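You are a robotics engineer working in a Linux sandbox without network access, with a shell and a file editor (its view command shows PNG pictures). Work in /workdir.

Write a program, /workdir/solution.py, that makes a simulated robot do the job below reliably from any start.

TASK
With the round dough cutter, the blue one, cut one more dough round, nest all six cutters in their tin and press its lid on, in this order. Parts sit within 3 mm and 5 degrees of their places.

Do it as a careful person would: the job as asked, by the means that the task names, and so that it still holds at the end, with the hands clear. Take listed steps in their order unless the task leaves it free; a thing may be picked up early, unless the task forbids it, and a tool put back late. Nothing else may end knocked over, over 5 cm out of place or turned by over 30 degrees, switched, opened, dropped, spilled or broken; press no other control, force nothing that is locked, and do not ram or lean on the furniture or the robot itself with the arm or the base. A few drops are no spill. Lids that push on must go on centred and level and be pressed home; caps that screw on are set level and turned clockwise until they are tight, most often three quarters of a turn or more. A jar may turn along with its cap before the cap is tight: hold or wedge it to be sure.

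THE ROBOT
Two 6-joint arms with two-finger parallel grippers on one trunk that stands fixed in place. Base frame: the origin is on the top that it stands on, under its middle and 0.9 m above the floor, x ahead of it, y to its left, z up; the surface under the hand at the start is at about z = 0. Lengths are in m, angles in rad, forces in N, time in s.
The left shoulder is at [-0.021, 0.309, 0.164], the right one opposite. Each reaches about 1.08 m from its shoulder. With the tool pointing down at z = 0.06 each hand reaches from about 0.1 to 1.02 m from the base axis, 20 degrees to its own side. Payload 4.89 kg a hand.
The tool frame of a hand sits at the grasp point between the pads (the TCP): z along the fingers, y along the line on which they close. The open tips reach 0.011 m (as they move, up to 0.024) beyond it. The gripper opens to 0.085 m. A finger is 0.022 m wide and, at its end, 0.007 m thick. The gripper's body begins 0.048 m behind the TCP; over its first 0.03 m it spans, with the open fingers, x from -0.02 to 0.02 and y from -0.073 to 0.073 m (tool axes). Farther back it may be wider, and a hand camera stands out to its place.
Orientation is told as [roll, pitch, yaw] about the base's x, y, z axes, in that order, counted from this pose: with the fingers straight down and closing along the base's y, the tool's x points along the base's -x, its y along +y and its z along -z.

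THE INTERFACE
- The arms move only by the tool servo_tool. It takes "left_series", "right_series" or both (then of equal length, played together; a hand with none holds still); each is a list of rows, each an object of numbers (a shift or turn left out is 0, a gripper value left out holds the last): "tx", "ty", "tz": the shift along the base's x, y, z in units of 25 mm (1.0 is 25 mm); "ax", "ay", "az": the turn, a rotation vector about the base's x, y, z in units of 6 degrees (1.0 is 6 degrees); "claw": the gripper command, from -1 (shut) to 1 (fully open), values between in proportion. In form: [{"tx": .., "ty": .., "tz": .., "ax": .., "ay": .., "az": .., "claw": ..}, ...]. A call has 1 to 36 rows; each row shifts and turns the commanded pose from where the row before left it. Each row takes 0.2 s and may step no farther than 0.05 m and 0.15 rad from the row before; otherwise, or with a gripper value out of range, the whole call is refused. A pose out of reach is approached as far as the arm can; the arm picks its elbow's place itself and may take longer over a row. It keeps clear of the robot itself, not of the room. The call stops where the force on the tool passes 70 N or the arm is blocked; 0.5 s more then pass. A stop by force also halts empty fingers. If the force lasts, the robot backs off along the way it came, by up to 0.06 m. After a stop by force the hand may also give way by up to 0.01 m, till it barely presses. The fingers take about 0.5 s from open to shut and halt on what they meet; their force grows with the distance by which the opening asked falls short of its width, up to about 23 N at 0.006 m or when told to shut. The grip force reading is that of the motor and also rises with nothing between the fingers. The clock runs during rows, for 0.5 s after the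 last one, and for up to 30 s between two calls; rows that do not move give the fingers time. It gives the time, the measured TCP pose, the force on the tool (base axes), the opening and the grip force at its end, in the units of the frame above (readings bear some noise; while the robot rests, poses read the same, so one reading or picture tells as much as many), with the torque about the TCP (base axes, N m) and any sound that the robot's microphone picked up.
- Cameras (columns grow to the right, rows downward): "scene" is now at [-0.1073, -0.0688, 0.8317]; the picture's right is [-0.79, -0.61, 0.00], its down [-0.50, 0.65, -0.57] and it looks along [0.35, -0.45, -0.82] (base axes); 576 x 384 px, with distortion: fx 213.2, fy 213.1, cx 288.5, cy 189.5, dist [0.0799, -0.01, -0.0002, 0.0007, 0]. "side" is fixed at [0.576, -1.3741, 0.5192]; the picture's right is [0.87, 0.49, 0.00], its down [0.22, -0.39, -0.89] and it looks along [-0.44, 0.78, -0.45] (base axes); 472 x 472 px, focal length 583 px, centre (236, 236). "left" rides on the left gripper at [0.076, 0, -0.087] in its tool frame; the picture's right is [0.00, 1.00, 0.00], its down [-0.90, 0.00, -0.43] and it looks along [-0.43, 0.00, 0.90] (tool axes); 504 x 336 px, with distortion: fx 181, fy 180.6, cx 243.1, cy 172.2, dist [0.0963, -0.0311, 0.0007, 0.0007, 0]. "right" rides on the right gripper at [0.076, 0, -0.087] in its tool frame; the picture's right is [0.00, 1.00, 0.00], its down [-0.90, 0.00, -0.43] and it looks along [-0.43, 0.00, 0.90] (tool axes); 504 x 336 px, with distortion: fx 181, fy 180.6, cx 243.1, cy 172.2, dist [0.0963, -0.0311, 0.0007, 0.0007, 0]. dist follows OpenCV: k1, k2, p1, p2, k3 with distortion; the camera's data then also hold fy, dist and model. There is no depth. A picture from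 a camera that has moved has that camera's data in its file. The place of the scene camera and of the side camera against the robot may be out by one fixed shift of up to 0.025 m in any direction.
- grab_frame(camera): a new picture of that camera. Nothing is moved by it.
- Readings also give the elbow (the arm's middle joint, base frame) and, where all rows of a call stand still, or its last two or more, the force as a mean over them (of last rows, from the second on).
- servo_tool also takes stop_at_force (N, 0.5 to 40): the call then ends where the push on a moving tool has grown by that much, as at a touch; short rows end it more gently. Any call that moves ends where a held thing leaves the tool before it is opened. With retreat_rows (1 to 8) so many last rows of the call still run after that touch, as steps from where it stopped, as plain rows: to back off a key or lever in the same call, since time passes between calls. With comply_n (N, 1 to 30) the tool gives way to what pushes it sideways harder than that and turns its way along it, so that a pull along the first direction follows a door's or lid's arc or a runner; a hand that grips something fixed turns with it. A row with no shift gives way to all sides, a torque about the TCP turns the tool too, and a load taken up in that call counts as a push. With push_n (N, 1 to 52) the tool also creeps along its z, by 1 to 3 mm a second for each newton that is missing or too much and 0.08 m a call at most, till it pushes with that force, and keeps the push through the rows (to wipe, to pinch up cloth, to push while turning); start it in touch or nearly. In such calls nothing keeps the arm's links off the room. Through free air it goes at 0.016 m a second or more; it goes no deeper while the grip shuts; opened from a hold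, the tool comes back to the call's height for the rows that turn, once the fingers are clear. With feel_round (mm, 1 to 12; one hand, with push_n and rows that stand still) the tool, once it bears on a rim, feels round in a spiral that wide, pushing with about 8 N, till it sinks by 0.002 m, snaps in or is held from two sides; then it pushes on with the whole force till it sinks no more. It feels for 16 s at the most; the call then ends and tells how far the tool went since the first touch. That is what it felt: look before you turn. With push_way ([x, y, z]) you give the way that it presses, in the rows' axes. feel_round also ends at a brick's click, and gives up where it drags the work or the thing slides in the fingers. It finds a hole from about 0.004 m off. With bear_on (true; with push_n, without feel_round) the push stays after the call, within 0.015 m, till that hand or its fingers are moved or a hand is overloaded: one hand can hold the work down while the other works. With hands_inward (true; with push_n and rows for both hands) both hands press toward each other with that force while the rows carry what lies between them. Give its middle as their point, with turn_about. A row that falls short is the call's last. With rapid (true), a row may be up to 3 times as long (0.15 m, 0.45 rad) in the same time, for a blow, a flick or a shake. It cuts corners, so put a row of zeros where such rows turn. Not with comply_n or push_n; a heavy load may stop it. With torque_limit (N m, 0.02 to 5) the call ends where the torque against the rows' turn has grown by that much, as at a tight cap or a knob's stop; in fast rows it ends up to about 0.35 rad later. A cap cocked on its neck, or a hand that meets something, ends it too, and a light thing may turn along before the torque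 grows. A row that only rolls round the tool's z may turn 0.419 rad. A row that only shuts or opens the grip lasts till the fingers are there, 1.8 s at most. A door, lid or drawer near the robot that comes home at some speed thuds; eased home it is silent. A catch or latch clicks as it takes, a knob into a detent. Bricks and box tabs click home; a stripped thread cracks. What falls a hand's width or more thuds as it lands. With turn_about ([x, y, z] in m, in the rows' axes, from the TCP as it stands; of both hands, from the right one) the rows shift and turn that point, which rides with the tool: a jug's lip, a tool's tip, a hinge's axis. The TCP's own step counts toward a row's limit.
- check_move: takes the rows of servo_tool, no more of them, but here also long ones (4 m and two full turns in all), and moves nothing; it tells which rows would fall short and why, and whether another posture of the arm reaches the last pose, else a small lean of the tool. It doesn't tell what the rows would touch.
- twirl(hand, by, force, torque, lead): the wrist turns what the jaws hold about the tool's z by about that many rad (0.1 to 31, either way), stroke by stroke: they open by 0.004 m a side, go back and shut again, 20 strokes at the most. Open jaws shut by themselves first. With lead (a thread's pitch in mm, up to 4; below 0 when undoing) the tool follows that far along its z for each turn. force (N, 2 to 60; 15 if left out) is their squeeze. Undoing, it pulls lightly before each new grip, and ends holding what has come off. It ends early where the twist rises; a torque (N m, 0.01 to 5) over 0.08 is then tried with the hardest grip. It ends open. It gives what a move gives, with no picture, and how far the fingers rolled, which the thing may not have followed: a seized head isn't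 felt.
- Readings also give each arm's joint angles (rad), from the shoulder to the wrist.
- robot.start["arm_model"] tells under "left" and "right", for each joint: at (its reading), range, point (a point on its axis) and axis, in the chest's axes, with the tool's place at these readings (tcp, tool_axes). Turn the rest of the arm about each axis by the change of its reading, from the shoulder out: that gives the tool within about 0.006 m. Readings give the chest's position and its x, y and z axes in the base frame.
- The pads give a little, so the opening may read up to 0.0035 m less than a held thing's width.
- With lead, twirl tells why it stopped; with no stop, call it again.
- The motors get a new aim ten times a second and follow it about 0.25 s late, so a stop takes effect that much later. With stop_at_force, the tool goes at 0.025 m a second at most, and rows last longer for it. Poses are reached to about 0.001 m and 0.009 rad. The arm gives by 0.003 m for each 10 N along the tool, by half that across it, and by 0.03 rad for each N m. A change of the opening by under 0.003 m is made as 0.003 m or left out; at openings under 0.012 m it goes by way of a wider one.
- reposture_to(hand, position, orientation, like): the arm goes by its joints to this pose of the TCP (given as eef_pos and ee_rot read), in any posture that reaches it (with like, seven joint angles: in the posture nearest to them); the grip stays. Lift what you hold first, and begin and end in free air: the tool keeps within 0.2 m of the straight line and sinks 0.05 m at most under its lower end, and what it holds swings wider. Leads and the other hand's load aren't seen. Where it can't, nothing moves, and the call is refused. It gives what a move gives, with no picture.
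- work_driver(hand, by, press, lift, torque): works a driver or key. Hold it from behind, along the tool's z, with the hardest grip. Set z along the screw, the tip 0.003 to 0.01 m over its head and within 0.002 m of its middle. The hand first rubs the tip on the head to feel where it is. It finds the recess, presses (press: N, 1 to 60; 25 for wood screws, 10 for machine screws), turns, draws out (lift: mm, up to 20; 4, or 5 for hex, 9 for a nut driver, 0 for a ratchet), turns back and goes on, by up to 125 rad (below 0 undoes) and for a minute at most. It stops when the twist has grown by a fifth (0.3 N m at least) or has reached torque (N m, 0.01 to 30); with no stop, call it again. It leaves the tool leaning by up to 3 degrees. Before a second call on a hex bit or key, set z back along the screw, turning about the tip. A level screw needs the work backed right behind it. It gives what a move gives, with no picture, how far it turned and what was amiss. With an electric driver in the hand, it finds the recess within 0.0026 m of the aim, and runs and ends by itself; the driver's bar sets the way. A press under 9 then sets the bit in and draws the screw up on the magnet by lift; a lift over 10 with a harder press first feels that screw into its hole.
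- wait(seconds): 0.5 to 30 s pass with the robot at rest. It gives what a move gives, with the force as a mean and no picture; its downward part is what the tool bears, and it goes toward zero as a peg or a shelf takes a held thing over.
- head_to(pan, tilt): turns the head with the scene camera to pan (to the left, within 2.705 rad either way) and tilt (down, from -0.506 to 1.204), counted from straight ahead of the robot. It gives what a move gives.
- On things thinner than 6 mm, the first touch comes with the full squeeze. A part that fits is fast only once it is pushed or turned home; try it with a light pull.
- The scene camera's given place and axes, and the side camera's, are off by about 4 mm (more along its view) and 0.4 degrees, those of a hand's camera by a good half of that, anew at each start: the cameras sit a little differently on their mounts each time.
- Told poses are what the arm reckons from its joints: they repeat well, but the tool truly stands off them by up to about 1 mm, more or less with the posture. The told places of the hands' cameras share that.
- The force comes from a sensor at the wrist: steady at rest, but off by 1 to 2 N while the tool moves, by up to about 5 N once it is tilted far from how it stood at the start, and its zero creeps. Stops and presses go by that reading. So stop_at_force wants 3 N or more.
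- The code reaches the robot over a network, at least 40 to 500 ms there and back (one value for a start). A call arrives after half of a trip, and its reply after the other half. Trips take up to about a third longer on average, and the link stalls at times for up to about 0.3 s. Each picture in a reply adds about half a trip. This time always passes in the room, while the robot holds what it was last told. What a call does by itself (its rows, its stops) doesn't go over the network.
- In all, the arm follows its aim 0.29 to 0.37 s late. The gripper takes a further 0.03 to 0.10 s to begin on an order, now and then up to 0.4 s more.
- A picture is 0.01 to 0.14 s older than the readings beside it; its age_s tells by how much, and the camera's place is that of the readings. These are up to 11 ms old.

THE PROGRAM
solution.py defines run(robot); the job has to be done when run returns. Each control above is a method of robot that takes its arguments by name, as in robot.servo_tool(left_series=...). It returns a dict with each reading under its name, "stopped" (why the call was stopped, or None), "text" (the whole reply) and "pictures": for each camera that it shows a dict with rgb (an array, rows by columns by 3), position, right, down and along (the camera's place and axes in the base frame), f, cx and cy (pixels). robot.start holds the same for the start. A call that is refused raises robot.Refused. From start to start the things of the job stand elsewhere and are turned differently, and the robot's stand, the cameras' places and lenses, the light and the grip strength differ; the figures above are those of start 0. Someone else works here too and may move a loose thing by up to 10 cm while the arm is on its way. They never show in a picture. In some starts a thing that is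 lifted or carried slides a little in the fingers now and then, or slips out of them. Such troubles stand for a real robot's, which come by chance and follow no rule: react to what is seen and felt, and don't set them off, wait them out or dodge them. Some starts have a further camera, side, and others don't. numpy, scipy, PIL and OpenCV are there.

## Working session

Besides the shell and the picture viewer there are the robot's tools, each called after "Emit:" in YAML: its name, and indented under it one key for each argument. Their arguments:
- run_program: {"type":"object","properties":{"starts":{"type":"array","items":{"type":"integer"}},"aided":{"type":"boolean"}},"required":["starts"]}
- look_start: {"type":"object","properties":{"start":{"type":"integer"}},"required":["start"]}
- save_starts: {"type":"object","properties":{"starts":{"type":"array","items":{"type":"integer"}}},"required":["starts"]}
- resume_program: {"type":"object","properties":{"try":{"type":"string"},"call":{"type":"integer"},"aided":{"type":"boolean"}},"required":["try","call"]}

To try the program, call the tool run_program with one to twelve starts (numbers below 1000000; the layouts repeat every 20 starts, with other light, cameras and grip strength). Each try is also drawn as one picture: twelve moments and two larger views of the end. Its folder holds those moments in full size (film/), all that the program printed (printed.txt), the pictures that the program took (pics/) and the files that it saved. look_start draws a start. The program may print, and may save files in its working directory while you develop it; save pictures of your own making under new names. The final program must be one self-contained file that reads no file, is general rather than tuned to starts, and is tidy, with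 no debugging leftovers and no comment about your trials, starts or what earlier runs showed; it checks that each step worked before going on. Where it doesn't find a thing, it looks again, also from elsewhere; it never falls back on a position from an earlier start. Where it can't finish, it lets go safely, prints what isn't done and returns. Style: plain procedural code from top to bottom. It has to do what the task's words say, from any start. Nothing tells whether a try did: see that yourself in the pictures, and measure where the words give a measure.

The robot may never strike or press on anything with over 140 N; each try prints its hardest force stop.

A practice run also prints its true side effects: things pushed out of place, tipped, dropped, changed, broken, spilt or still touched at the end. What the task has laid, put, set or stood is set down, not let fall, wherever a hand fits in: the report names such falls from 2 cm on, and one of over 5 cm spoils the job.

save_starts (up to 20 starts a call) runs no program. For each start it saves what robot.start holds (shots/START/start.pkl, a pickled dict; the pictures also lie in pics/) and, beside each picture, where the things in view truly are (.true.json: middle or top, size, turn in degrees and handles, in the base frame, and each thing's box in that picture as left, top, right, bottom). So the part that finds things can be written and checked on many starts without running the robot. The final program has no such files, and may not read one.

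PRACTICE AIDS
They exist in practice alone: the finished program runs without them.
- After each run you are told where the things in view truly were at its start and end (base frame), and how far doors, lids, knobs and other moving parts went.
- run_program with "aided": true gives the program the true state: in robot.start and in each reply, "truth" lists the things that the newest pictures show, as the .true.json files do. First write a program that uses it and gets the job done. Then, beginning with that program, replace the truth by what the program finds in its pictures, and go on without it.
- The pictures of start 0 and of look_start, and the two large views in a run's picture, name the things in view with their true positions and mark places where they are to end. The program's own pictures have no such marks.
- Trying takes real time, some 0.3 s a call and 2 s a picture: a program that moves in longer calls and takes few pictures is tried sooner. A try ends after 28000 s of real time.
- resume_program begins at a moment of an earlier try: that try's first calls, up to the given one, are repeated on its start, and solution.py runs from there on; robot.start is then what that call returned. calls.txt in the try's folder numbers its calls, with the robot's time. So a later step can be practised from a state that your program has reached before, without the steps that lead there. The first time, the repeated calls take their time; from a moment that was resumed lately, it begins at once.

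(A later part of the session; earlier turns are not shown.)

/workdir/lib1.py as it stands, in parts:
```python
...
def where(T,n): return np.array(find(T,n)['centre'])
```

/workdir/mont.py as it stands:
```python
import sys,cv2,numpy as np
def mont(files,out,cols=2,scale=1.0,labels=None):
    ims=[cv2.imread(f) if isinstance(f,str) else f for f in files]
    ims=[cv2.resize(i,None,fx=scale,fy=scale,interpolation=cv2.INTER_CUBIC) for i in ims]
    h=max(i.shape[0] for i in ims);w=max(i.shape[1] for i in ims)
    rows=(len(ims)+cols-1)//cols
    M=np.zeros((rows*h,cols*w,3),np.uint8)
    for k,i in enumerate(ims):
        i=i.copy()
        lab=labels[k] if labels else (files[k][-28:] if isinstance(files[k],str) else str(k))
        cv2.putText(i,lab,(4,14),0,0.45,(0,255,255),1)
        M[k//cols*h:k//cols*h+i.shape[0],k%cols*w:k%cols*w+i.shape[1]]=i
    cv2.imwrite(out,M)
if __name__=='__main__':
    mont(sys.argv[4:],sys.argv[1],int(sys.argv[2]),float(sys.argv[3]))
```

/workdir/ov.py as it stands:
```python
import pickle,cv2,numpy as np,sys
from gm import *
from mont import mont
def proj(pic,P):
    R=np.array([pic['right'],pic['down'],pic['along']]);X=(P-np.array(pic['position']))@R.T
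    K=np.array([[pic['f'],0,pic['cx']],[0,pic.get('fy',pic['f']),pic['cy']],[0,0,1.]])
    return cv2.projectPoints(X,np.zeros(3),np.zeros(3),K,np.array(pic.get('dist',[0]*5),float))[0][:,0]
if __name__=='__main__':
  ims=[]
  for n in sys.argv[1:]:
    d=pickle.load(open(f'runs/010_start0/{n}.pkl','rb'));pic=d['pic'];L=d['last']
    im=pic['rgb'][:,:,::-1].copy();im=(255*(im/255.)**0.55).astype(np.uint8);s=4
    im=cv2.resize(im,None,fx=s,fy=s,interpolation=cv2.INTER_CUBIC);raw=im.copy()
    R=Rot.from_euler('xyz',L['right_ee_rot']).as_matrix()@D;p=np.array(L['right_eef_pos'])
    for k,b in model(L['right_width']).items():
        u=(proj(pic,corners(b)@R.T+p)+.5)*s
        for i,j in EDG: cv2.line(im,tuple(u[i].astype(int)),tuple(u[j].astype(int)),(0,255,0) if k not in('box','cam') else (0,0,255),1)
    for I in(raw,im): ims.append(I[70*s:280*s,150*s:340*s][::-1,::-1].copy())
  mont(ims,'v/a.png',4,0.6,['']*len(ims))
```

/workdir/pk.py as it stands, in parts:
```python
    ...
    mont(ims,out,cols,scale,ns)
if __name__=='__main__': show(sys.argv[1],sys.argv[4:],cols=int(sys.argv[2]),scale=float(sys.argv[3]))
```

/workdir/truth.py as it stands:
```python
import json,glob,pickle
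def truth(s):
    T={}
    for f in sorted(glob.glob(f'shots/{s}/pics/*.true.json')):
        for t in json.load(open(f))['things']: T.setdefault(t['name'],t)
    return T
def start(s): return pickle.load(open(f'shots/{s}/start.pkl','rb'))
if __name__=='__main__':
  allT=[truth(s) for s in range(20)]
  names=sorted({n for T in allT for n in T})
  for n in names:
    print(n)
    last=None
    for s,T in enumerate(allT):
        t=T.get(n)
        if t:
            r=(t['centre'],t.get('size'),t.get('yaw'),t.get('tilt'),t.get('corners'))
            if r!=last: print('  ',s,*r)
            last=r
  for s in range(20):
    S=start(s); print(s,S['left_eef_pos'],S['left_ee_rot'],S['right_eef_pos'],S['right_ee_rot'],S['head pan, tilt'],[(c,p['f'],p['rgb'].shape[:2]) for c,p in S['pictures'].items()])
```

```bash
cd /workdir; cat > cstat.py <<'E'
from truth import *
import numpy as np,cv2,glob,pickle
from ov import proj
DIA=dict(giant=.111,wide=.095,tiny=.033,small=.047,round=.061,large=.079)
def ringpts(c,D):
    a=np.linspace(0,2*np.pi,90,endpoint=False);P=[]
    for z in(-0.009,0,0.008):
        P.append(np.c_[c[0]+(D/2-0.002)*np.cos(a),c[1]+(D/2-0.002)*np.sin(a),np.full(90,c[2]+z)])
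    return np.vstack(P)
def disc(c,r0,r1,z):
    a=np.linspace(0,2*np.pi,60,endpoint=False)
    return np.vstack([np.c_[c[0]+r*np.cos(a),c[1]+r*np.sin(a),np.full(60,z)] for r in np.linspace(r0,r1,4)])
def samp(pic,P):
    u=np.round(proj(pic,P)).astype(int);ok=(u[:,0]>=0)&(u[:,0]<504)&(u[:,1]>=0)&(u[:,1]<198)
    hsv=cv2.cvtColor(pic['rgb'].astype(np.float32)/255,cv2.COLOR_RGB2HSV)
    return hsv[u[ok,1],u[ok,0]]
out={}
for s in range(20):
    S=start(s);T=truth(s)
    for cam in('left','right'):
        pic=S['pictures'][cam]
        items={n:ringpts(T[n+' dough cutter']['centre'],D) for n,D in DIA.items()}
        items['lid']=disc(T['cutter tin lid']['centre'],0.035,0.06,0.012)
        items['dough']=disc(T['dough sheet']['centre'],0.0,0.04,0.008)
        dc=T['dough sheet']['centre'];items['mat']=disc([0.3,dc[1]+0.22],0,0.03,0)
        for n,P in items.items():
            v=samp(pic,P)
            if len(v)<100: continue
            if n!='dough': v=v[v[:,1]>0.3]
            if len(v)<60: continue
            h=v[:,0];h0=np.degrees(np.angle(np.exp(1j*np.radians(h)).mean()));h=(h-h0+180)%360-180+h0
            out.setdefault(n,[]).append([*np.percentile(h,[15,50,85]),*np.percentile(v[:,1],[15,50]),*np.percentile(v[:,2],[15,50])])
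for n,v in out.items():
    v=np.array(v);print(n,len(v),'h15 %.0f..%.0f h50 %.0f..%.0f h85 %.0f..%.0f s15 %.2f..%.2f s50 %.2f..%.2f v15 %.2f..%.2f v50 %.2f..%.2f'%tuple(np.c_[v.min(0),v.max(0)].ravel()))
E
python3 cstat.py; python3 - <<'E'
import sys;sys.path.insert(0,'/workdir')
from truth import *
from mont import mont
ims=[start(s)['pictures']['left']['rgb'][:,:,::-1].copy() for s in (0,1,2,4,9,13,15,18)]+[start(s)['pictures']['right']['rgb'][:,:,::-1].copy() for s in (0,1,4,13)]
mont(ims,'v/a.png',4,0.85)
for s in range(20):
    p=start(s)['pictures']['right'];print(s,p['f'],p['cx'],p['cy'],p['dist'],end=' | ')
E
```

```text
tiny 26 h15 -7..20 h50 -5..22 h85 -3..24 s15 0.40..0.72 s50 0.64..0.83 v15 0.30..0.85 v50 0.44..0.87
round 18 h15 -169..-2 h50 -166..-1 h85 -164..42 s15 0.33..0.66 s50 0.39..0.69 v15 0.38..0.85 v50 0.44..0.98
dough 21 h15 34..175 h50 35..177 h85 37..180 s15 0.05..0.23 s50 0.05..0.25 v15 0.60..1.00 v50 0.60..1.00
mat 23 h15 -5..5 h50 -4..6 h85 -3..6 s15 0.32..0.72 s50 0.35..0.72 v15 0.59..0.99 v50 0.59..1.00
wide 21 h15 -1..125 h50 0..128 h85 1..145 s15 0.38..0.59 s50 0.46..0.74 v15 0.08..0.85 v50 0.20..0.92
small 29 h15 -4..44 h50 -2..45 h85 -2..47 s15 0.42..0.73 s50 0.62..0.86 v15 0.08..0.84 v50 0.34..0.86
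large 23 h15 -29..-0 h50 -26..1 h85 -23..2 s15 0.38..0.62 s50 0.43..0.76 v15 0.10..0.92 v50 0.27..0.95
giant 2 h15 -108..-95 h50 -106..-93 h85 -105..-92 s15 0.40..0.42 s50 0.45..0.47 v15 0.48..0.48 v50 0.55..0.56
lid 2 h15 -154..-153 h50 -154..-153 h85 -153..-152 s15 0.53..0.61 s50 0.55..0.64 v15 0.73..0.76 v50 0.76..0.78
0 181.0 243.1 172.2 [ 0.0963 -0.0311  0.0007  0.0007  0.    ] | 1 181.0 243.1 172.2 [ 0.0963 -0.0311  0.0007  0.0007  0.    ] | 2 181.0 243.1 172.2 [ 0.0963 -0.0311  0.0007  0.0007  0.    ] | 3 181.0 243.1 172.2 [ 0.0963 -0.0311  0.0007  0.0007  0.    ] | 4 181.0 243.1 172.2 [ 0.0963 -0.0311  0.0007  0.0007  0.    ] | 5 181.0 243.1 172.2 [ 0.0963 -0.0311  0.0007  0.0007  0.    ] | 6 181.0 243.1 172.2 [ 0.0963 -0.0311  0.0007  0.0007  0.    ] | 7 181.0 243.1 172.2 [ 0.0963 -0.0311  0.0007  0.0007  0.    ] | 8 181.0 243.1 172.2 [ 0.0963 -0.0311  0.0007  0.0007  0.    ] | 9 181.0 243.1 172.2 [ 0.0963 -0.0311  0.0007  0.0007  0.    ] | 10 181.0 243.1 172.2 [ 0.0963 -0.0311  0.0007  0.0007  0.    ] | 11 181.0 243.1 172.2 [ 0.0963 -0.0311  0.0007  0.0007  0.    ] | 12 181.0 243.1 172.2 [ 0.0963 -0.0311  0.0007  0.0007  0.    ] | 13 181.0 243.1 172.2 [ 0.0963 -0.0311  0.0007  0.0007  0.    ] | 14 181.0 243.1 172.2 [ 0.0963 -0.0311  0.0007  0.0007  0.    ] | 15 181.0 243.1 172.2 [ 0.0963 -0.0311  0.0007  0.0007  0.    ] | 16 181.0 243.1 172.2 [ 0.0963 -0.0311  0.0007  0.0007  0.    ] | 17 181.0 243.1 172.2 [ 0.0963 -0.0311  0.0007  0.0007  0.    ] | 18 181.0 243.1 172.2 [ 0.0963 -0.0311  0.0007  0.0007  0.    ] | 19 181.0 243.1 172.2 [ 0.0963 -0.0311  0.0007  0.0007  0.    ] | 
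```

View /workdir/v/a.png

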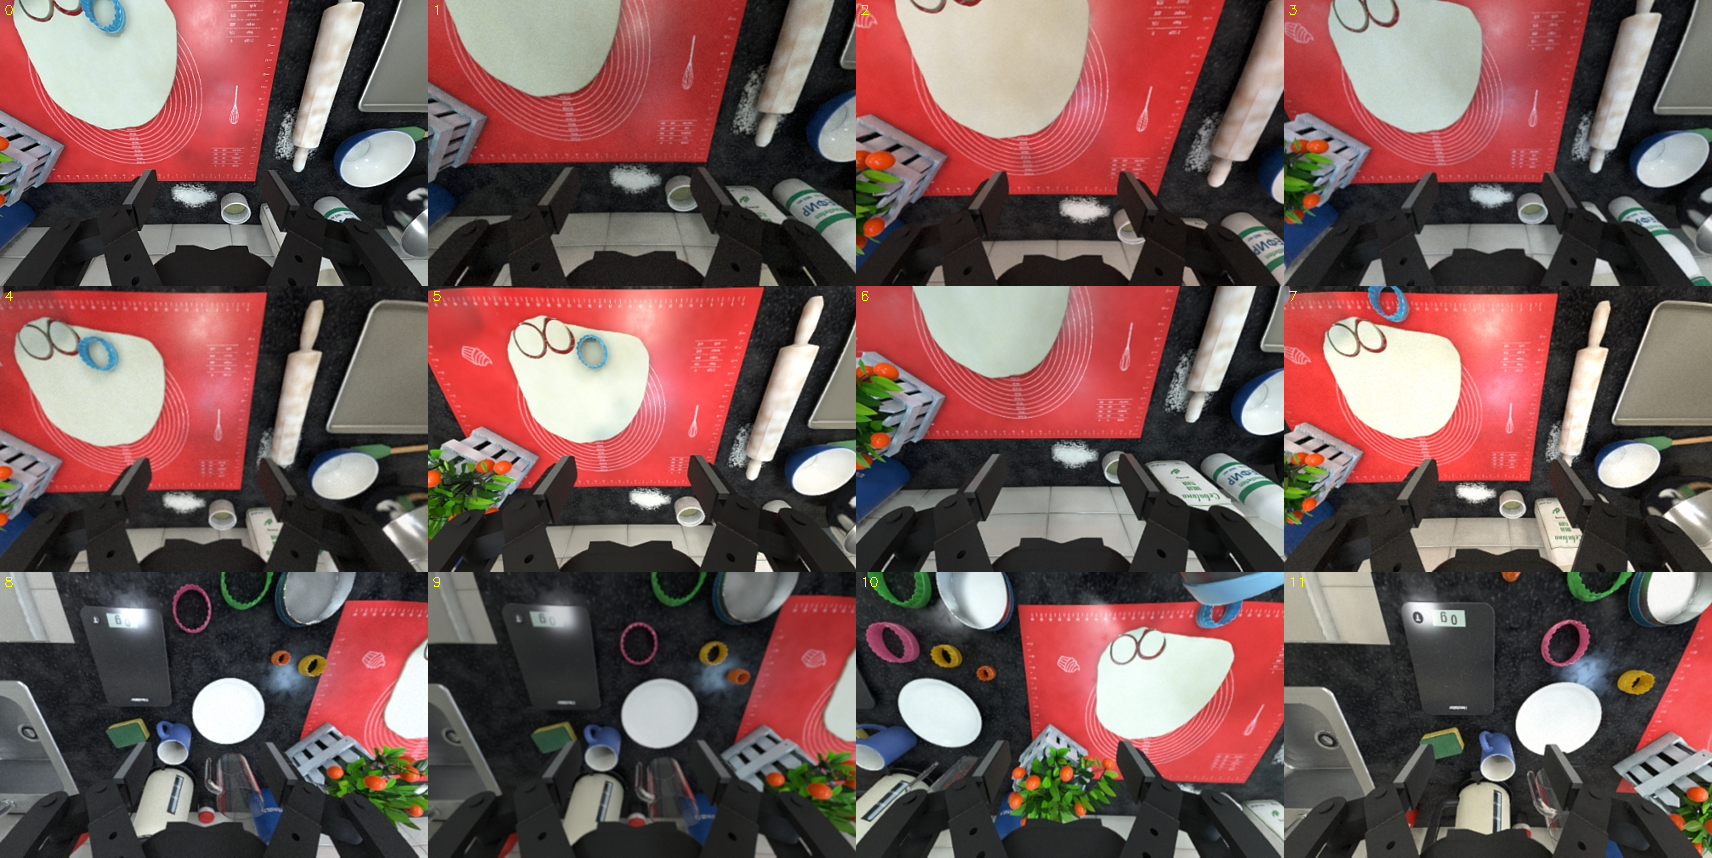

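```bash
cd /workdir; cat > vis.py <<'E'
import math
import cv2
import numpy as np
from scipy.spatial.transform import Rotation as Rot

# Diameter and hue of each cutter.
CUTTERS = {"giant": (0.111, 262), "wide": (0.095, 122), "tiny": (0.033, 20),
           "small": (0.047, 44), "round": (0.061, 197), "large": (0.079, 336)}
HUE_SPAN = {"giant": 28, "wide": 38, "tiny": 12, "small": 13, "round": 24, "large": 15}
HEIGHT = 0.034
TIN_R, TIN_TOP, TIN_FLOOR = 0.0615, 0.043, 0.004
LID_R, LID_TOP, LID_HUE = 0.0655, 0.010, 207
GRID = 0.002


def project(pic, points):
    """Pixels of base-frame points; those the lens cannot show land outside the picture."""
    p = (points - pic["position"]) @ np.array([pic["right"], pic["down"], pic["along"]]).T
    depth = np.maximum(p[..., 2], 1e-4)
    x, y = p[..., 0] / depth, p[..., 1] / depth
    k1, k2, p1, p2, k3 = pic.get("dist", np.zeros(5))
    rr = x * x + y * y
    gain = 1 + rr * (k1 + rr * (k2 + rr * k3))
    u = pic["f"] * (x * gain + 2 * p1 * x * y + p2 * (rr + 2 * x * x)) + pic["cx"]
    v = pic.get("fy", pic["f"]) * (y * gain + p1 * (rr + 2 * y * y) + 2 * p2 * x * y) + pic["cy"]
    return np.where((rr < 3)[..., None], np.stack([u, v], -1), -99).astype(np.float32)


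def sample(pic, image, points):
    return cv2.remap(image, project(pic, points), None, cv2.INTER_LINEAR)


def flat(xy, z):
    return np.concatenate([xy, np.full(xy.shape[:-1] + (1,), z)], -1)


def grid(centre, half, step=GRID):
    t = np.arange(-round(half / step), round(half / step) + 1) * step
    return np.stack(np.meshgrid(centre[0] + t, centre[1] + t, indexing="ij"), -1)


def hsv(pic):
    if "hsv" not in pic:
        pic["hsv"] = cv2.split(cv2.cvtColor(pic["rgb"].astype(np.float32) / 255, cv2.COLOR_RGB2HSV))
    return pic["hsv"]


def ramp(x, low, high):
    return np.clip((x - low) / (high - low), 0, 1).astype(np.float32)


def hue_mask(pic, hue, span):
    h, s, v = hsv(pic)
    off = np.abs((h - hue + 180) % 360 - 180)
    return ramp(off, span + 3, span - 3) * ramp(s, 0.2, 0.35) * ramp(s * v, 0.06, 0.12)


def cutter_mask(pic, name):
    return hue_mask(pic, CUTTERS[name][1], HUE_SPAN[name])


def whiteness(pic):
    return pic["rgb"].min(2).astype(np.float32) / 255


def band_mean(plan, inner, outer):
    """Mean of a plan view over a ring-shaped band round each of its cells."""
    r = np.linalg.norm(grid((0, 0), outer + GRID), axis=-1)
    kernel = ramp(r, inner - GRID / 2, inner + GRID / 2) * ramp(r, outer + GRID / 2, outer - GRID / 2)
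    return cv2.filter2D(plan, -1, kernel / kernel.sum(), borderType=cv2.BORDER_CONSTANT)


def peak(score, xy):
    at = np.unravel_index(np.argmax(score), score.shape)
    return xy[at], float(score[at])


def spot_cutter(pic, name, near, within, foot=0.0):
    """Likeliest place of an upright cutter, and a score up to 1."""
    radius = CUTTERS[name][0] / 2
    mask, xy = cutter_mask(pic, name), grid(near, within + radius)
    levels = ((0.004, radius - 0.001), (0.015, radius - 0.001), (0.028, radius - 0.004))
    plans = [sample(pic, mask, flat(xy, foot + z)) for z, _ in levels]
    wall = np.mean([band_mean(p, r - 0.001, r + 0.001) for p, (_, r) in zip(plans, levels)], 0)
    return peak(wall - band_mean(np.min(plans, 0), radius + 0.005, radius + 0.012), xy)


def spot_lid(pic, near, within):
    xy = grid(near, within + LID_R)
    plan = sample(pic, hue_mask(pic, LID_HUE, 20), flat(xy, LID_TOP))
    return peak(band_mean(plan, 0.035, LID_R - 0.003) - band_mean(plan, LID_R + 0.005, LID_R + 0.012), xy)


def spot_tin(pic, near, within):
    """The tin shows as a bright rim all the way round that falls off outward."""
    xy = grid(near, within + TIN_R)
    plan = np.log(sample(pic, whiteness(pic), flat(xy, TIN_TOP)) + 0.15)
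    seen = cv2.erode(sample(pic, np.ones_like(whiteness(pic)), flat(xy, TIN_TOP)), np.ones((5, 5)))
    blue = sample(pic, hue_mask(pic, LID_HUE, 20), flat(xy, TIN_TOP))
    gx, gy = cv2.Sobel(plan, -1, 0, 1, scale=0.25), cv2.Sobel(plan, -1, 1, 0, scale=0.25)
    score = np.zeros_like(plan)
    for a in np.arange(48) * math.pi / 24:
        u = np.array([math.cos(a), math.sin(a)])
        fall = ramp(-(gx * u[0] + gy * u[1]) - np.abs(gx * u[1] - gy * u[0]), 0.05, 0.25) * seen
        shift = np.round(u * TIN_R / GRID).astype(int)
        score += np.roll(cv2.dilate(fall, np.ones((3, 3))), -shift, (0, 1)) / 48
    return peak(cv2.blur(score, (3, 3)) - band_mean(blue, 0.02, TIN_R - 0.01), xy)


def fit_circle(pic, feature, centre, z, radius, spans=(0.008, 0.004, 0.003), tolerance=0.002):
    """Level circle along which the feature falls outward: centre, radius and the share found."""
    a = np.arange(180) * math.pi / 90
    rays = np.stack([np.cos(a), np.sin(a)], -1)
    centre = np.array(centre[:2], float)
    for span in spans:
        r = radius + np.arange(-span - 0.001, span + 0.001, 0.0002)
        profile = sample(pic, feature, flat(centre + rays[:, None] * r[:, None], z))
        fall = -np.diff(cv2.GaussianBlur(profile, (0, 0), 3, sigmaY=0.1), axis=1)[:, 4:-4]
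        edge = r[4 + fall.argmax(1)] + 0.0001
        clear = fall.max(1) > max(0.002, 0.2 * np.median(fall.max(1)))
        basis = np.c_[rays, np.ones(len(a))]
        fit = np.array([0, 0, np.median(edge)])
        for scale in (4, 3, 2, 1.5, 1.5, 1.5):
            weight = clear * np.maximum(0, 1 - ((edge - basis @ fit) / (scale * tolerance)) ** 2)
            fit = np.linalg.lstsq(basis * weight[:, None], edge * weight, rcond=None)[0]
        share = float(np.mean(clear & (np.abs(edge - basis @ fit) < tolerance)))
        if share < 0.2:
            break
        centre, radius = centre + fit[:2], fit[2]
    return centre, radius, share
E
cat > tv.py <<'E'
from vis import *
import pickle,glob,os,time
def load(f):
    d=pickle.load(open(f,'rb'));p=d['pic'];p['position']=np.array(p['position']);return p,{t['name']:t for t in d['truth']},d['last']
runs=['013_start4']+['014_start%d'%s for s in(1,2,4,13,18,25)]
if __name__=='__main__':
  for r in runs:
    p,T,L=load(f'runs/{r}/s0.pkl');o=[];t0=time.time()
    for n in CUTTERS:
        c,s=spot_cutter(p,n,(0.17,-0.8),0.4);t=T.get(n+' dough cutter')
        o.append('%s %.2f %s'%(n[:2],s,'%.0f'%(1e3*np.linalg.norm(c-t['centre'][:2])) if t else c.round(2)))
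    c,s=spot_lid(p,(0.17,-0.8),0.4);o.append('lid %.2f %.0f'%(s,1e3*np.linalg.norm(c-T['cutter tin lid']['centre'][:2])))
    c,s=spot_tin(p,(0.17,-0.8),0.4);o.append('tin %.2f %.0f'%(s,1e3*np.linalg.norm(c-T['cutter tin']['centre'][:2])))
    print(r,' | '.join(o),'%.1fs'%(time.time()-t0))
  for r in runs:
    o=[]
    def rep(n,p,c,rr,sh,t):
        yaw=math.atan2(-p['right'][0],p['right'][1]);e=Rot.from_euler('z',-yaw).apply([*(c-t['centre'][:2]),0])*1e3
        o.append('%s(%.1f %.1f r%.1f %.2f)'%(n[:2],e[0],e[1],rr*1e3,sh))
    p,T,L=load(f'runs/{r}/tin.pkl');c,s=spot_tin(p,p['position'],0.12);rep('TI%.2f'%s,p,*fit_circle(p,whiteness(p),c,TIN_TOP,TIN_R,tolerance=0.001),T['cutter tin'])
    for n in CUTTERS:
        fs=sorted(glob.glob(f'runs/{r}/{n}_v?.pkl'))
        if not fs: continue
        p,T,L=load(fs[-1]);c,s=spot_cutter(p,n,p['position'],0.12)
        rep(n,p,*fit_circle(p,cutter_mask(p,n),c,HEIGHT,CUTTERS[n][0]/2-0.0035),T[n+' dough cutter'])
    fs=sorted(glob.glob(f'runs/{r}/lid_v?.pkl'))
    if fs:
        p,T,L=load(fs[-1]);c,s=spot_lid(p,p['position'],0.12);rep('LI',p,*fit_circle(p,hue_mask(p,LID_HUE,20),c,LID_TOP,LID_R,tolerance=0.001),T['cutter tin lid'])
    print(r,' '.join(o))
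E
python3 tv.py
```

```text
013_start4 gi 0.63 3 | wi 0.99 2 | ti 1.00 3 | sm 1.00 2 | ro 0.49 789 | la 0.99 3 | lid 0.96 5 | tin 1.00 3 0.5s
014_start1 gi 0.98 1 | wi 0.99 2 | ti 0.99 2 | sm 1.00 3 | ro 0.49 791 | la 1.00 3 | lid 0.96 3 | tin 1.00 2 0.5s
014_start2 gi 0.56 3 | wi 0.98 4 | ti 0.97 2 | sm 0.99 4 | ro 0.46 468 | la 1.00 3 | lid 1.00 1 | tin 0.61 6 0.5s
014_start4 gi 0.63 3 | wi 0.99 2 | ti 1.00 3 | sm 1.00 2 | ro 0.49 789 | la 0.99 3 | lid 0.96 5 | tin 1.00 3 0.5s
014_start13 gi 0.44 4 | wi 0.99 4 | ti 1.00 4 | sm 0.98 2 | ro 0.54 456 | la 0.99 1 | lid 0.87 2 | tin 0.63 3 0.5s
014_start18 gi 0.53 2 | wi 1.00 2 | ti 0.98 3 | sm 0.98 2 | ro 0.50 678 | la 0.97 3 | lid 0.75 4 | tin 1.00 2 0.5s
014_start25 gi 0.46 1 | wi 1.00 1 | ti 1.00 1 | sm 0.99 1 | ro 0.48 774 | la 0.99 1 | lid 0.88 2 | tin 1.00 1 0.5s
013_start4 TI(-0.6 1.1 r59.8 1.00) gi(-0.5 2.4 r52.1 0.97) wi(-0.3 1.6 r44.9 1.00) ti(0.3 1.5 r15.8 1.00) sm(-0.7 1.6 r22.1 1.00) ro(-0.8 0.9 r27.5 1.00) la(-0.0 1.7 r37.0 1.00) LI(-0.4 2.4 r66.0 0.99)
014_start1 TI(0.4 2.0 r61.2 1.00) gi(-0.2 2.5 r53.1 1.00) wi(-0.1 1.8 r45.5 1.00) ti(0.4 1.0 r16.0 1.00) sm(-0.1 1.5 r22.5 1.00) la(0.3 1.7 r37.5 1.00) LI(0.0 2.6 r66.9 0.95)
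014_start2 TI(0.2 -1.4 r59.5 1.00) gi(1.3 -1.6 r51.8 0.98) wi(0.4 -2.2 r44.2 1.00) ti(-0.0 -1.0 r15.8 1.00) sm(0.5 -1.5 r22.1 1.00) la(0.5 -2.2 r36.7 1.00) LI(1.0 -2.4 r65.4 0.92)
014_start4 TI(-0.5 1.2 r59.8 1.00) gi(-0.5 2.4 r52.1 0.97) wi(0.0 2.0 r44.9 1.00) ti(0.4 1.6 r15.8 1.00) sm(-0.7 1.4 r22.1 1.00) ro(-0.7 0.6 r27.5 1.00) la(-0.9 0.8 r37.2 0.78) LI(-0.5 2.4 r66.1 0.99)
014_start13 TI(0.9 -2.5 r61.5 1.00) gi(2.0 -2.8 r53.5 0.97) wi(1.1 -3.3 r45.7 1.00) ti(1.2 -2.6 r16.3 1.00) sm(0.8 -2.5 r22.5 1.00) la(0.7 -2.4 r37.8 1.00) LI(1.3 -2.9 r67.0 1.00)
014_start18 TI(1.8 1.9 r61.5 1.00) gi(2.3 1.9 r53.7 0.97) wi(1.9 1.7 r45.8 1.00) ti(1.6 2.1 r16.2 1.00) sm(2.5 2.0 r22.7 1.00) ro(3.0 0.8 r27.9 0.99) la(2.4 2.8 r37.8 0.63) LI(2.1 1.2 r67.2 0.98)
014_start25 TI(1.1 0.7 r61.8 1.00) gi(1.4 1.1 r53.8 0.97) wi(1.0 0.7 r46.3 1.00) ti(0.7 0.7 r16.6 1.00) sm(1.0 1.4 r23.1 1.00) la(0.5 1.0 r38.1 1.00) LI(1.8 0.2 r67.7 0.93)
```

```bash
cd /workdir; cat > tv2.py <<'E'
from tv import *
def tint(p,n):
    h,s,v=hsv(p);off=np.abs((h-CUTTERS[n][1]+180)%360-180);sp=HUE_SPAN[n]
    return ramp(off,sp+5,sp-5)*v*ramp(s,0.08,0.2)
for r in runs:
  for f in ('giant','wide','small','large'):
    if not os.path.exists(f'runs/{r}/{f}_p.pkl') or (f=='large' and r[-2:] in('t4','18')): continue
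    p,T,L=load(f'runs/{r}/{f}_p.pkl');tc=np.array(T['cutter tin']['centre'][:2])
    c,s=spot_tin(p,p['position'],0.12);c,rr,sh=fit_circle(p,whiteness(p),c,TIN_TOP,TIN_R-0.001,spans=(0.004,0.003),tolerance=0.001)
    o=['TIN %.2f r%.1f %.2f'%(s,rr*1e3,sh)]
    for n in CUTTERS:
        t=T.get(n+' dough cutter')
        if not t or np.linalg.norm(t['centre'][:2]-tc)>0.02: continue
        if f!='large' and n not in('giant',f): continue
        k,rr,sh=fit_circle(p,tint(p,n),c,HEIGHT+TIN_FLOOR,CUTTERS[n][0]/2-0.003,spans=(0.005,0.004,0.003))
        e=(k-c)*1e3;g=(t['centre'][:2]-tc)*1e3
        o.append('%s(%.1f %.1f|%.0f %.0f r%.1f %.2f)'%(n[:2],*e,*g,rr*1e3,sh))
    print(r[9:],f[:2],' '.join(o))
E
python3 tv2.py
```

```text
4 gi TIN 0.93 r60.0 1.00 gi(0.7 -2.6|0 -3 r51.7 1.00)
4 wi TIN 0.89 r60.1 1.00 gi(0.8 -2.6|1 -3 r51.8 1.00) wi(0.2 -1.1|0 -2 r44.4 1.00)
4 sm TIN 0.82 r59.9 0.99 gi(0.8 -2.7|1 -3 r51.8 1.00) sm(-2.0 3.7|-2 4 r20.4 1.00)
1 gi TIN 1.00 r61.2 1.00 gi(-0.7 0.4|0 0 r52.6 1.00)
1 wi TIN 0.97 r61.2 1.00 gi(-0.6 0.3|0 0 r52.7 1.00) wi(-1.0 0.7|-1 1 r45.2 1.00)
1 sm TIN 0.97 r61.3 1.00 gi(-0.6 0.3|0 0 r52.9 1.00) sm(-0.3 0.0|0 0 r21.6 1.00)
1 la TIN 0.98 r61.2 1.00 gi(-0.6 0.3|0 0 r52.7 1.00) wi(-1.1 0.7|-1 1 r45.1 1.00) ti(-1.4 -2.8|0 -1 r15.6 0.81) sm(-0.2 0.2|0 0 r21.4 1.00) la(-1.0 -0.9|0 -2 r36.3 1.00)
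2 gi TIN 0.96 r59.6 1.00 gi(-0.0 -0.4|0 0 r51.3 1.00)
2 wi TIN 0.94 r59.6 1.00 gi(-0.0 -0.4|0 -1 r51.5 1.00) wi(0.5 -1.2|0 -2 r44.1 1.00)
2 sm TIN 0.96 r59.7 1.00 gi(0.0 -0.4|0 -1 r51.5 1.00) sm(0.4 0.2|0 0 r21.5 1.00)
2 la TIN 0.93 r59.6 1.00 gi(-0.0 -0.4|0 -1 r51.5 1.00) wi(0.9 -0.9|1 -1 r43.9 1.00) ti(-2.7 -0.0|0 0 r15.3 0.90) sm(0.5 0.4|0 0 r20.7 1.00) la(0.9 -0.7|1 -1 r35.4 1.00)
4 gi TIN 0.94 r60.0 0.99 gi(0.4 -2.0|0 -2 r51.7 1.00)
4 wi TIN 0.88 r60.0 0.99 gi(0.4 -1.9|0 -3 r51.8 1.00) wi(0.3 -1.8|0 -2 r44.3 1.00)
4 sm TIN 0.89 r59.9 1.00 gi(0.5 -2.0|0 -3 r51.8 1.00) sm(-0.9 0.9|-1 1 r20.8 1.00)
13 gi TIN 0.99 r61.5 1.00 gi(-0.5 0.6|0 1 r53.0 1.00)
13 wi TIN 0.98 r61.6 1.00 gi(-0.4 0.7|0 1 r53.1 1.00) wi(-0.7 1.7|0 2 r45.5 1.00)
13 sm TIN 0.98 r61.4 1.00 gi(-0.5 0.6|0 1 r53.0 1.00) sm(0.4 0.6|1 0 r21.8 1.00)
13 la TIN 0.99 r61.4 1.00 gi(-0.5 0.6|0 1 r53.0 1.00) wi(-0.9 1.7|0 2 r45.3 1.00) ti(-0.7 -2.3|1 0 r16.2 0.81) sm(0.7 0.7|1 0 r21.4 1.00) la(0.2 0.5|1 0 r36.5 1.00)
18 gi TIN 0.90 r61.7 1.00 gi(-0.7 0.1|-1 0 r53.1 1.00)
18 wi TIN 0.92 r61.8 1.00 gi(-0.6 0.0|-1 0 r53.3 1.00) wi(-0.2 -0.6|0 -1 r45.7 1.00)
18 sm TIN 0.91 r61.8 1.00 gi(-0.6 0.0|-1 0 r53.3 1.00) sm(-0.6 0.2|0 0 r21.9 1.00)
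25 gi TIN 0.91 r62.1 1.00 gi(1.2 0.2|1 0 r53.4 1.00)
25 wi TIN 0.90 r61.9 1.00 gi(1.1 0.3|1 1 r53.3 1.00) wi(1.2 1.0|1 1 r46.0 1.00)
25 sm TIN 0.89 r61.9 0.98 gi(1.0 0.3|1 1 r53.3 1.00) sm(-0.6 -0.9|0 -1 r22.0 1.00)
25 la TIN 0.89 r62.0 1.00 gi(1.0 0.3|1 1 r53.4 1.00) wi(-0.3 0.1|0 0 r45.6 1.00) ti(1.0 2.2|0 1 r15.7 0.89) sm(-0.2 -0.9|0 -1 r21.6 1.00) la(0.1 0.3|1 0 r36.5 0.92)
```

```bash
cd /workdir; grep -h " rel " runs/013_start4/printed.txt | cut -c1-130; echo; grep -h " rel " runs/014_start4/printed.txt | head -12| cut -c1-130; python3 -c "
from truth import *
T=truth(15)
for n,t in T.items():
    if 'cutter' not in n: print(n,t['centre'],t.get('size'),t.get('yaw'))
" | cut -c1-110 | head -30; sed -n '/^TIP/,/^def run/p' runs/013_start4/solution.py
```

```text
   giant h0 rel [  1.3 -51.7  -4. ] tilt 1 w 0.0035 F [0.0, -0.3, -0.3]
   giant h1 rel [  1.1 -51.5  -4.3] tilt 0 w 0.0035 F [0.2, -0.1, 0.1]
   giant h2 rel [  1.8 -51.7 -11.3] tilt 1 w 0.0035 F [0.2, 0.2, 0.5]
   wide h0 rel [  1.6 -42.7  -3. ] tilt 1 w 0.004 F [0.4, -0.1, -0.3]
   wide h1 rel [  0.7 -43.5  -2.4] tilt 1 w 0.004 F [0.3, -0.4, 0.2]
   wide h2 rel [  1.5 -43.2  -3.1] tilt 0 w 0.004 F [0.5, -0.2, 0.2]
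   tiny h0 rel [ 0.8 -0.7  6.8] tilt 0 w 0.032 F [0.2, -0.4, -0.1]
   tiny h1 rel [ 0.3 -0.8  7.2] tilt 0 w 0.032 F [0.8, -0.1, -0.2]
   tiny h2 rel [ 0.9 -0.3  6.8] tilt 0 w 0.032 F [0.3, 0.0, 0.4]
   small h0 rel [ 0.1 -0.9  7.4] tilt 1 w 0.0461 F [0.6, 0.1, -0.3]
   small h1 rel [-0.5 -0.8  7.7] tilt 1 w 0.0461 F [0.4, -0.3, -0.1]
   small h2 rel [-0.  -0.8  7.3] tilt 0 w 0.0461 F [0.8, -0.3, 0.4]
dough sheet [0.389, -0.166, 0.004] None None
kitchen scale tare button [0.234, -1.025, 0.019] None None
kitchen scale [0.32, -0.97, 0.009] [0.17, 0.22, 0.018] -90.0
silicone baking mat [0.45, -0.15, 0.0] None None
mug [0.51, -0.885, 0.048] [0.116, 0.078, 0.095] -150.0
oil dish [0.79, 0.14, 0.023] [0.09, 0.088, 0.046] -90.0
serving plate [0.45, -0.73, 0.01] [0.2, 0.197, 0.02] -90.0
sponge [0.515, -1.02, 0.016] None None
```

```bash
cd /workdir; ls; wc -l vis.py tv.py tv2.py; python3 - <<'E'
from truth import *
for s in (0,15):
    for n,t in truth(s).items():
        if 'plant' in n or 'mandarin' in n: print(s,n,t['centre'],t.get('size'),t.get('yaw'))
S=start(0);print(S['arm_model']['right'][ 'joints'][0] if 'joints' in S['arm_model']['right'] else list(S['arm_model']['right'])[:8])
print([k for k in S])
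E
grep -h "hardest\|fall\|fell\|dropp" runs/01[34]*/printed.txt | head
```

```text
cstat.py
gm.py
lib0.py
lib1.py
lib2.py
mont.py
ov.py
pics
pk.py
runs
shots
solution.py
srch.py
start0
truth.py
tv.py
tv2.py
v
vis.py
 130 vis.py
  29 tv.py
  18 tv2.py
 177 total
['at', 'range', 'point', 'axis', 'slides', 'tcp', 'tool_axes']
['stopped', 'text', 'clock', 'left_eef_pos', 'left_ee_rot', 'left_force', 'left_ft_torque', 'left_width', 'left_gripper_force', 'left_joint angles', 'left_elbow', 'right_eef_pos', 'right_ee_rot', 'right_force', 'right_ft_torque', 'right_width', 'right_gripper_force', 'right_joint angles', 'right_elbow', 'chest position', 'chest axes', 'head pan, tilt', 'pictures', 'arm_model']
```

```bash
cd /workdir; cat > tv3.py <<'E'
from tv import *
for r in runs[1:]:
  o=[]
  for f in ('giant','wide','tiny','small','round','large','lid'):
    fn=f'runs/{r}/{f}_h1.pkl'
    if not os.path.exists(fn) or (f in('large','lid') and r[-2:] in('t4','18')): continue
    p,T,L=load(fn)
    if 'cutter tin' not in T: o.append(f+' -');continue
    tc=np.array(T['cutter tin']['centre'][:2])
    c,s=spot_tin(p,tc,0.1)
    k,rr,sh=fit_circle(p,whiteness(p),tc,TIN_TOP,TIN_R-0.001,spans=(0.004,0.003),tolerance=0.001)
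    o.append('%s s%.2f d%.0f|%.1f r%.0f %.2f'%(f[:2],s,1e3*np.linalg.norm(c-tc),1e3*np.linalg.norm(k-tc),rr*1e3,sh))
  print(r[9:],'  '.join(o))
E
python3 tv3.py; python3 - <<'E'
import sys;sys.path.insert(0,'/workdir')
from tv import *
from mont import mont
ims=[]
for r in ('014_start1','014_start2','014_start13','014_start25'):
    p,T,L=load(f'runs/{r}/large_p.pkl');xy=grid(T['cutter tin']['centre'],0.035,0.0002)
    ims.append(sample(p,p['rgb'],flat(xy,0.038))[:,:,::-1].copy())
mont(ims,'v/a.png',4,1.0)
E
```

```text
1 gi s0.73 d4|3.3 r61 0.60  wi s0.64 d4|3.3 r61 0.58  ti s0.84 d2|2.2 r62 0.84  sm s0.81 d2|2.1 r61 0.77  la s0.64 d25|2.1 r61 0.60  li s0.25 d159|2.4 r67 0.27
2 gi s0.83 d2|1.5 r60 0.61  wi s0.67 d0|1.6 r60 0.58  ti s0.78 d3|2.5 r60 0.79  sm s0.79 d3|2.3 r60 0.82  la s0.69 d10|2.3 r60 0.56  li s0.26 d129|1.5 r66 0.30
4 gi s0.74 d4|1.9 r60 0.69  wi s0.59 d34|2.2 r60 0.57  ti s0.81 d2|1.2 r60 0.84  sm s0.79 d2|1.2 r60 0.79  ro s0.33 d2|1.1 r60 0.65
13 gi s0.74 d0|1.0 r59 0.42  wi s0.67 d3|3.6 r62 0.57  ti s0.80 d3|3.1 r62 0.82  sm s0.83 d4|3.3 r62 0.84  la s0.67 d22|2.9 r62 0.59  li s0.31 d147|0.0 r60 0.14
18 gi s0.75 d4|0.9 r60 0.50  wi s0.67 d4|3.2 r62 0.57  ti s0.86 d3|3.8 r62 0.85  sm s0.75 d6|4.0 r62 0.72  ro s0.38 d118|3.7 r62 0.68
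25 gi s0.78 d2|1.2 r61 0.51  wi s0.65 d2|1.9 r62 0.56  ti s0.83 d2|2.4 r62 0.84  sm s0.75 d3|2.4 r62 0.69  la s0.66 d2|2.3 r62 0.61  li s0.82 d3|2.6 r62 0.86
```

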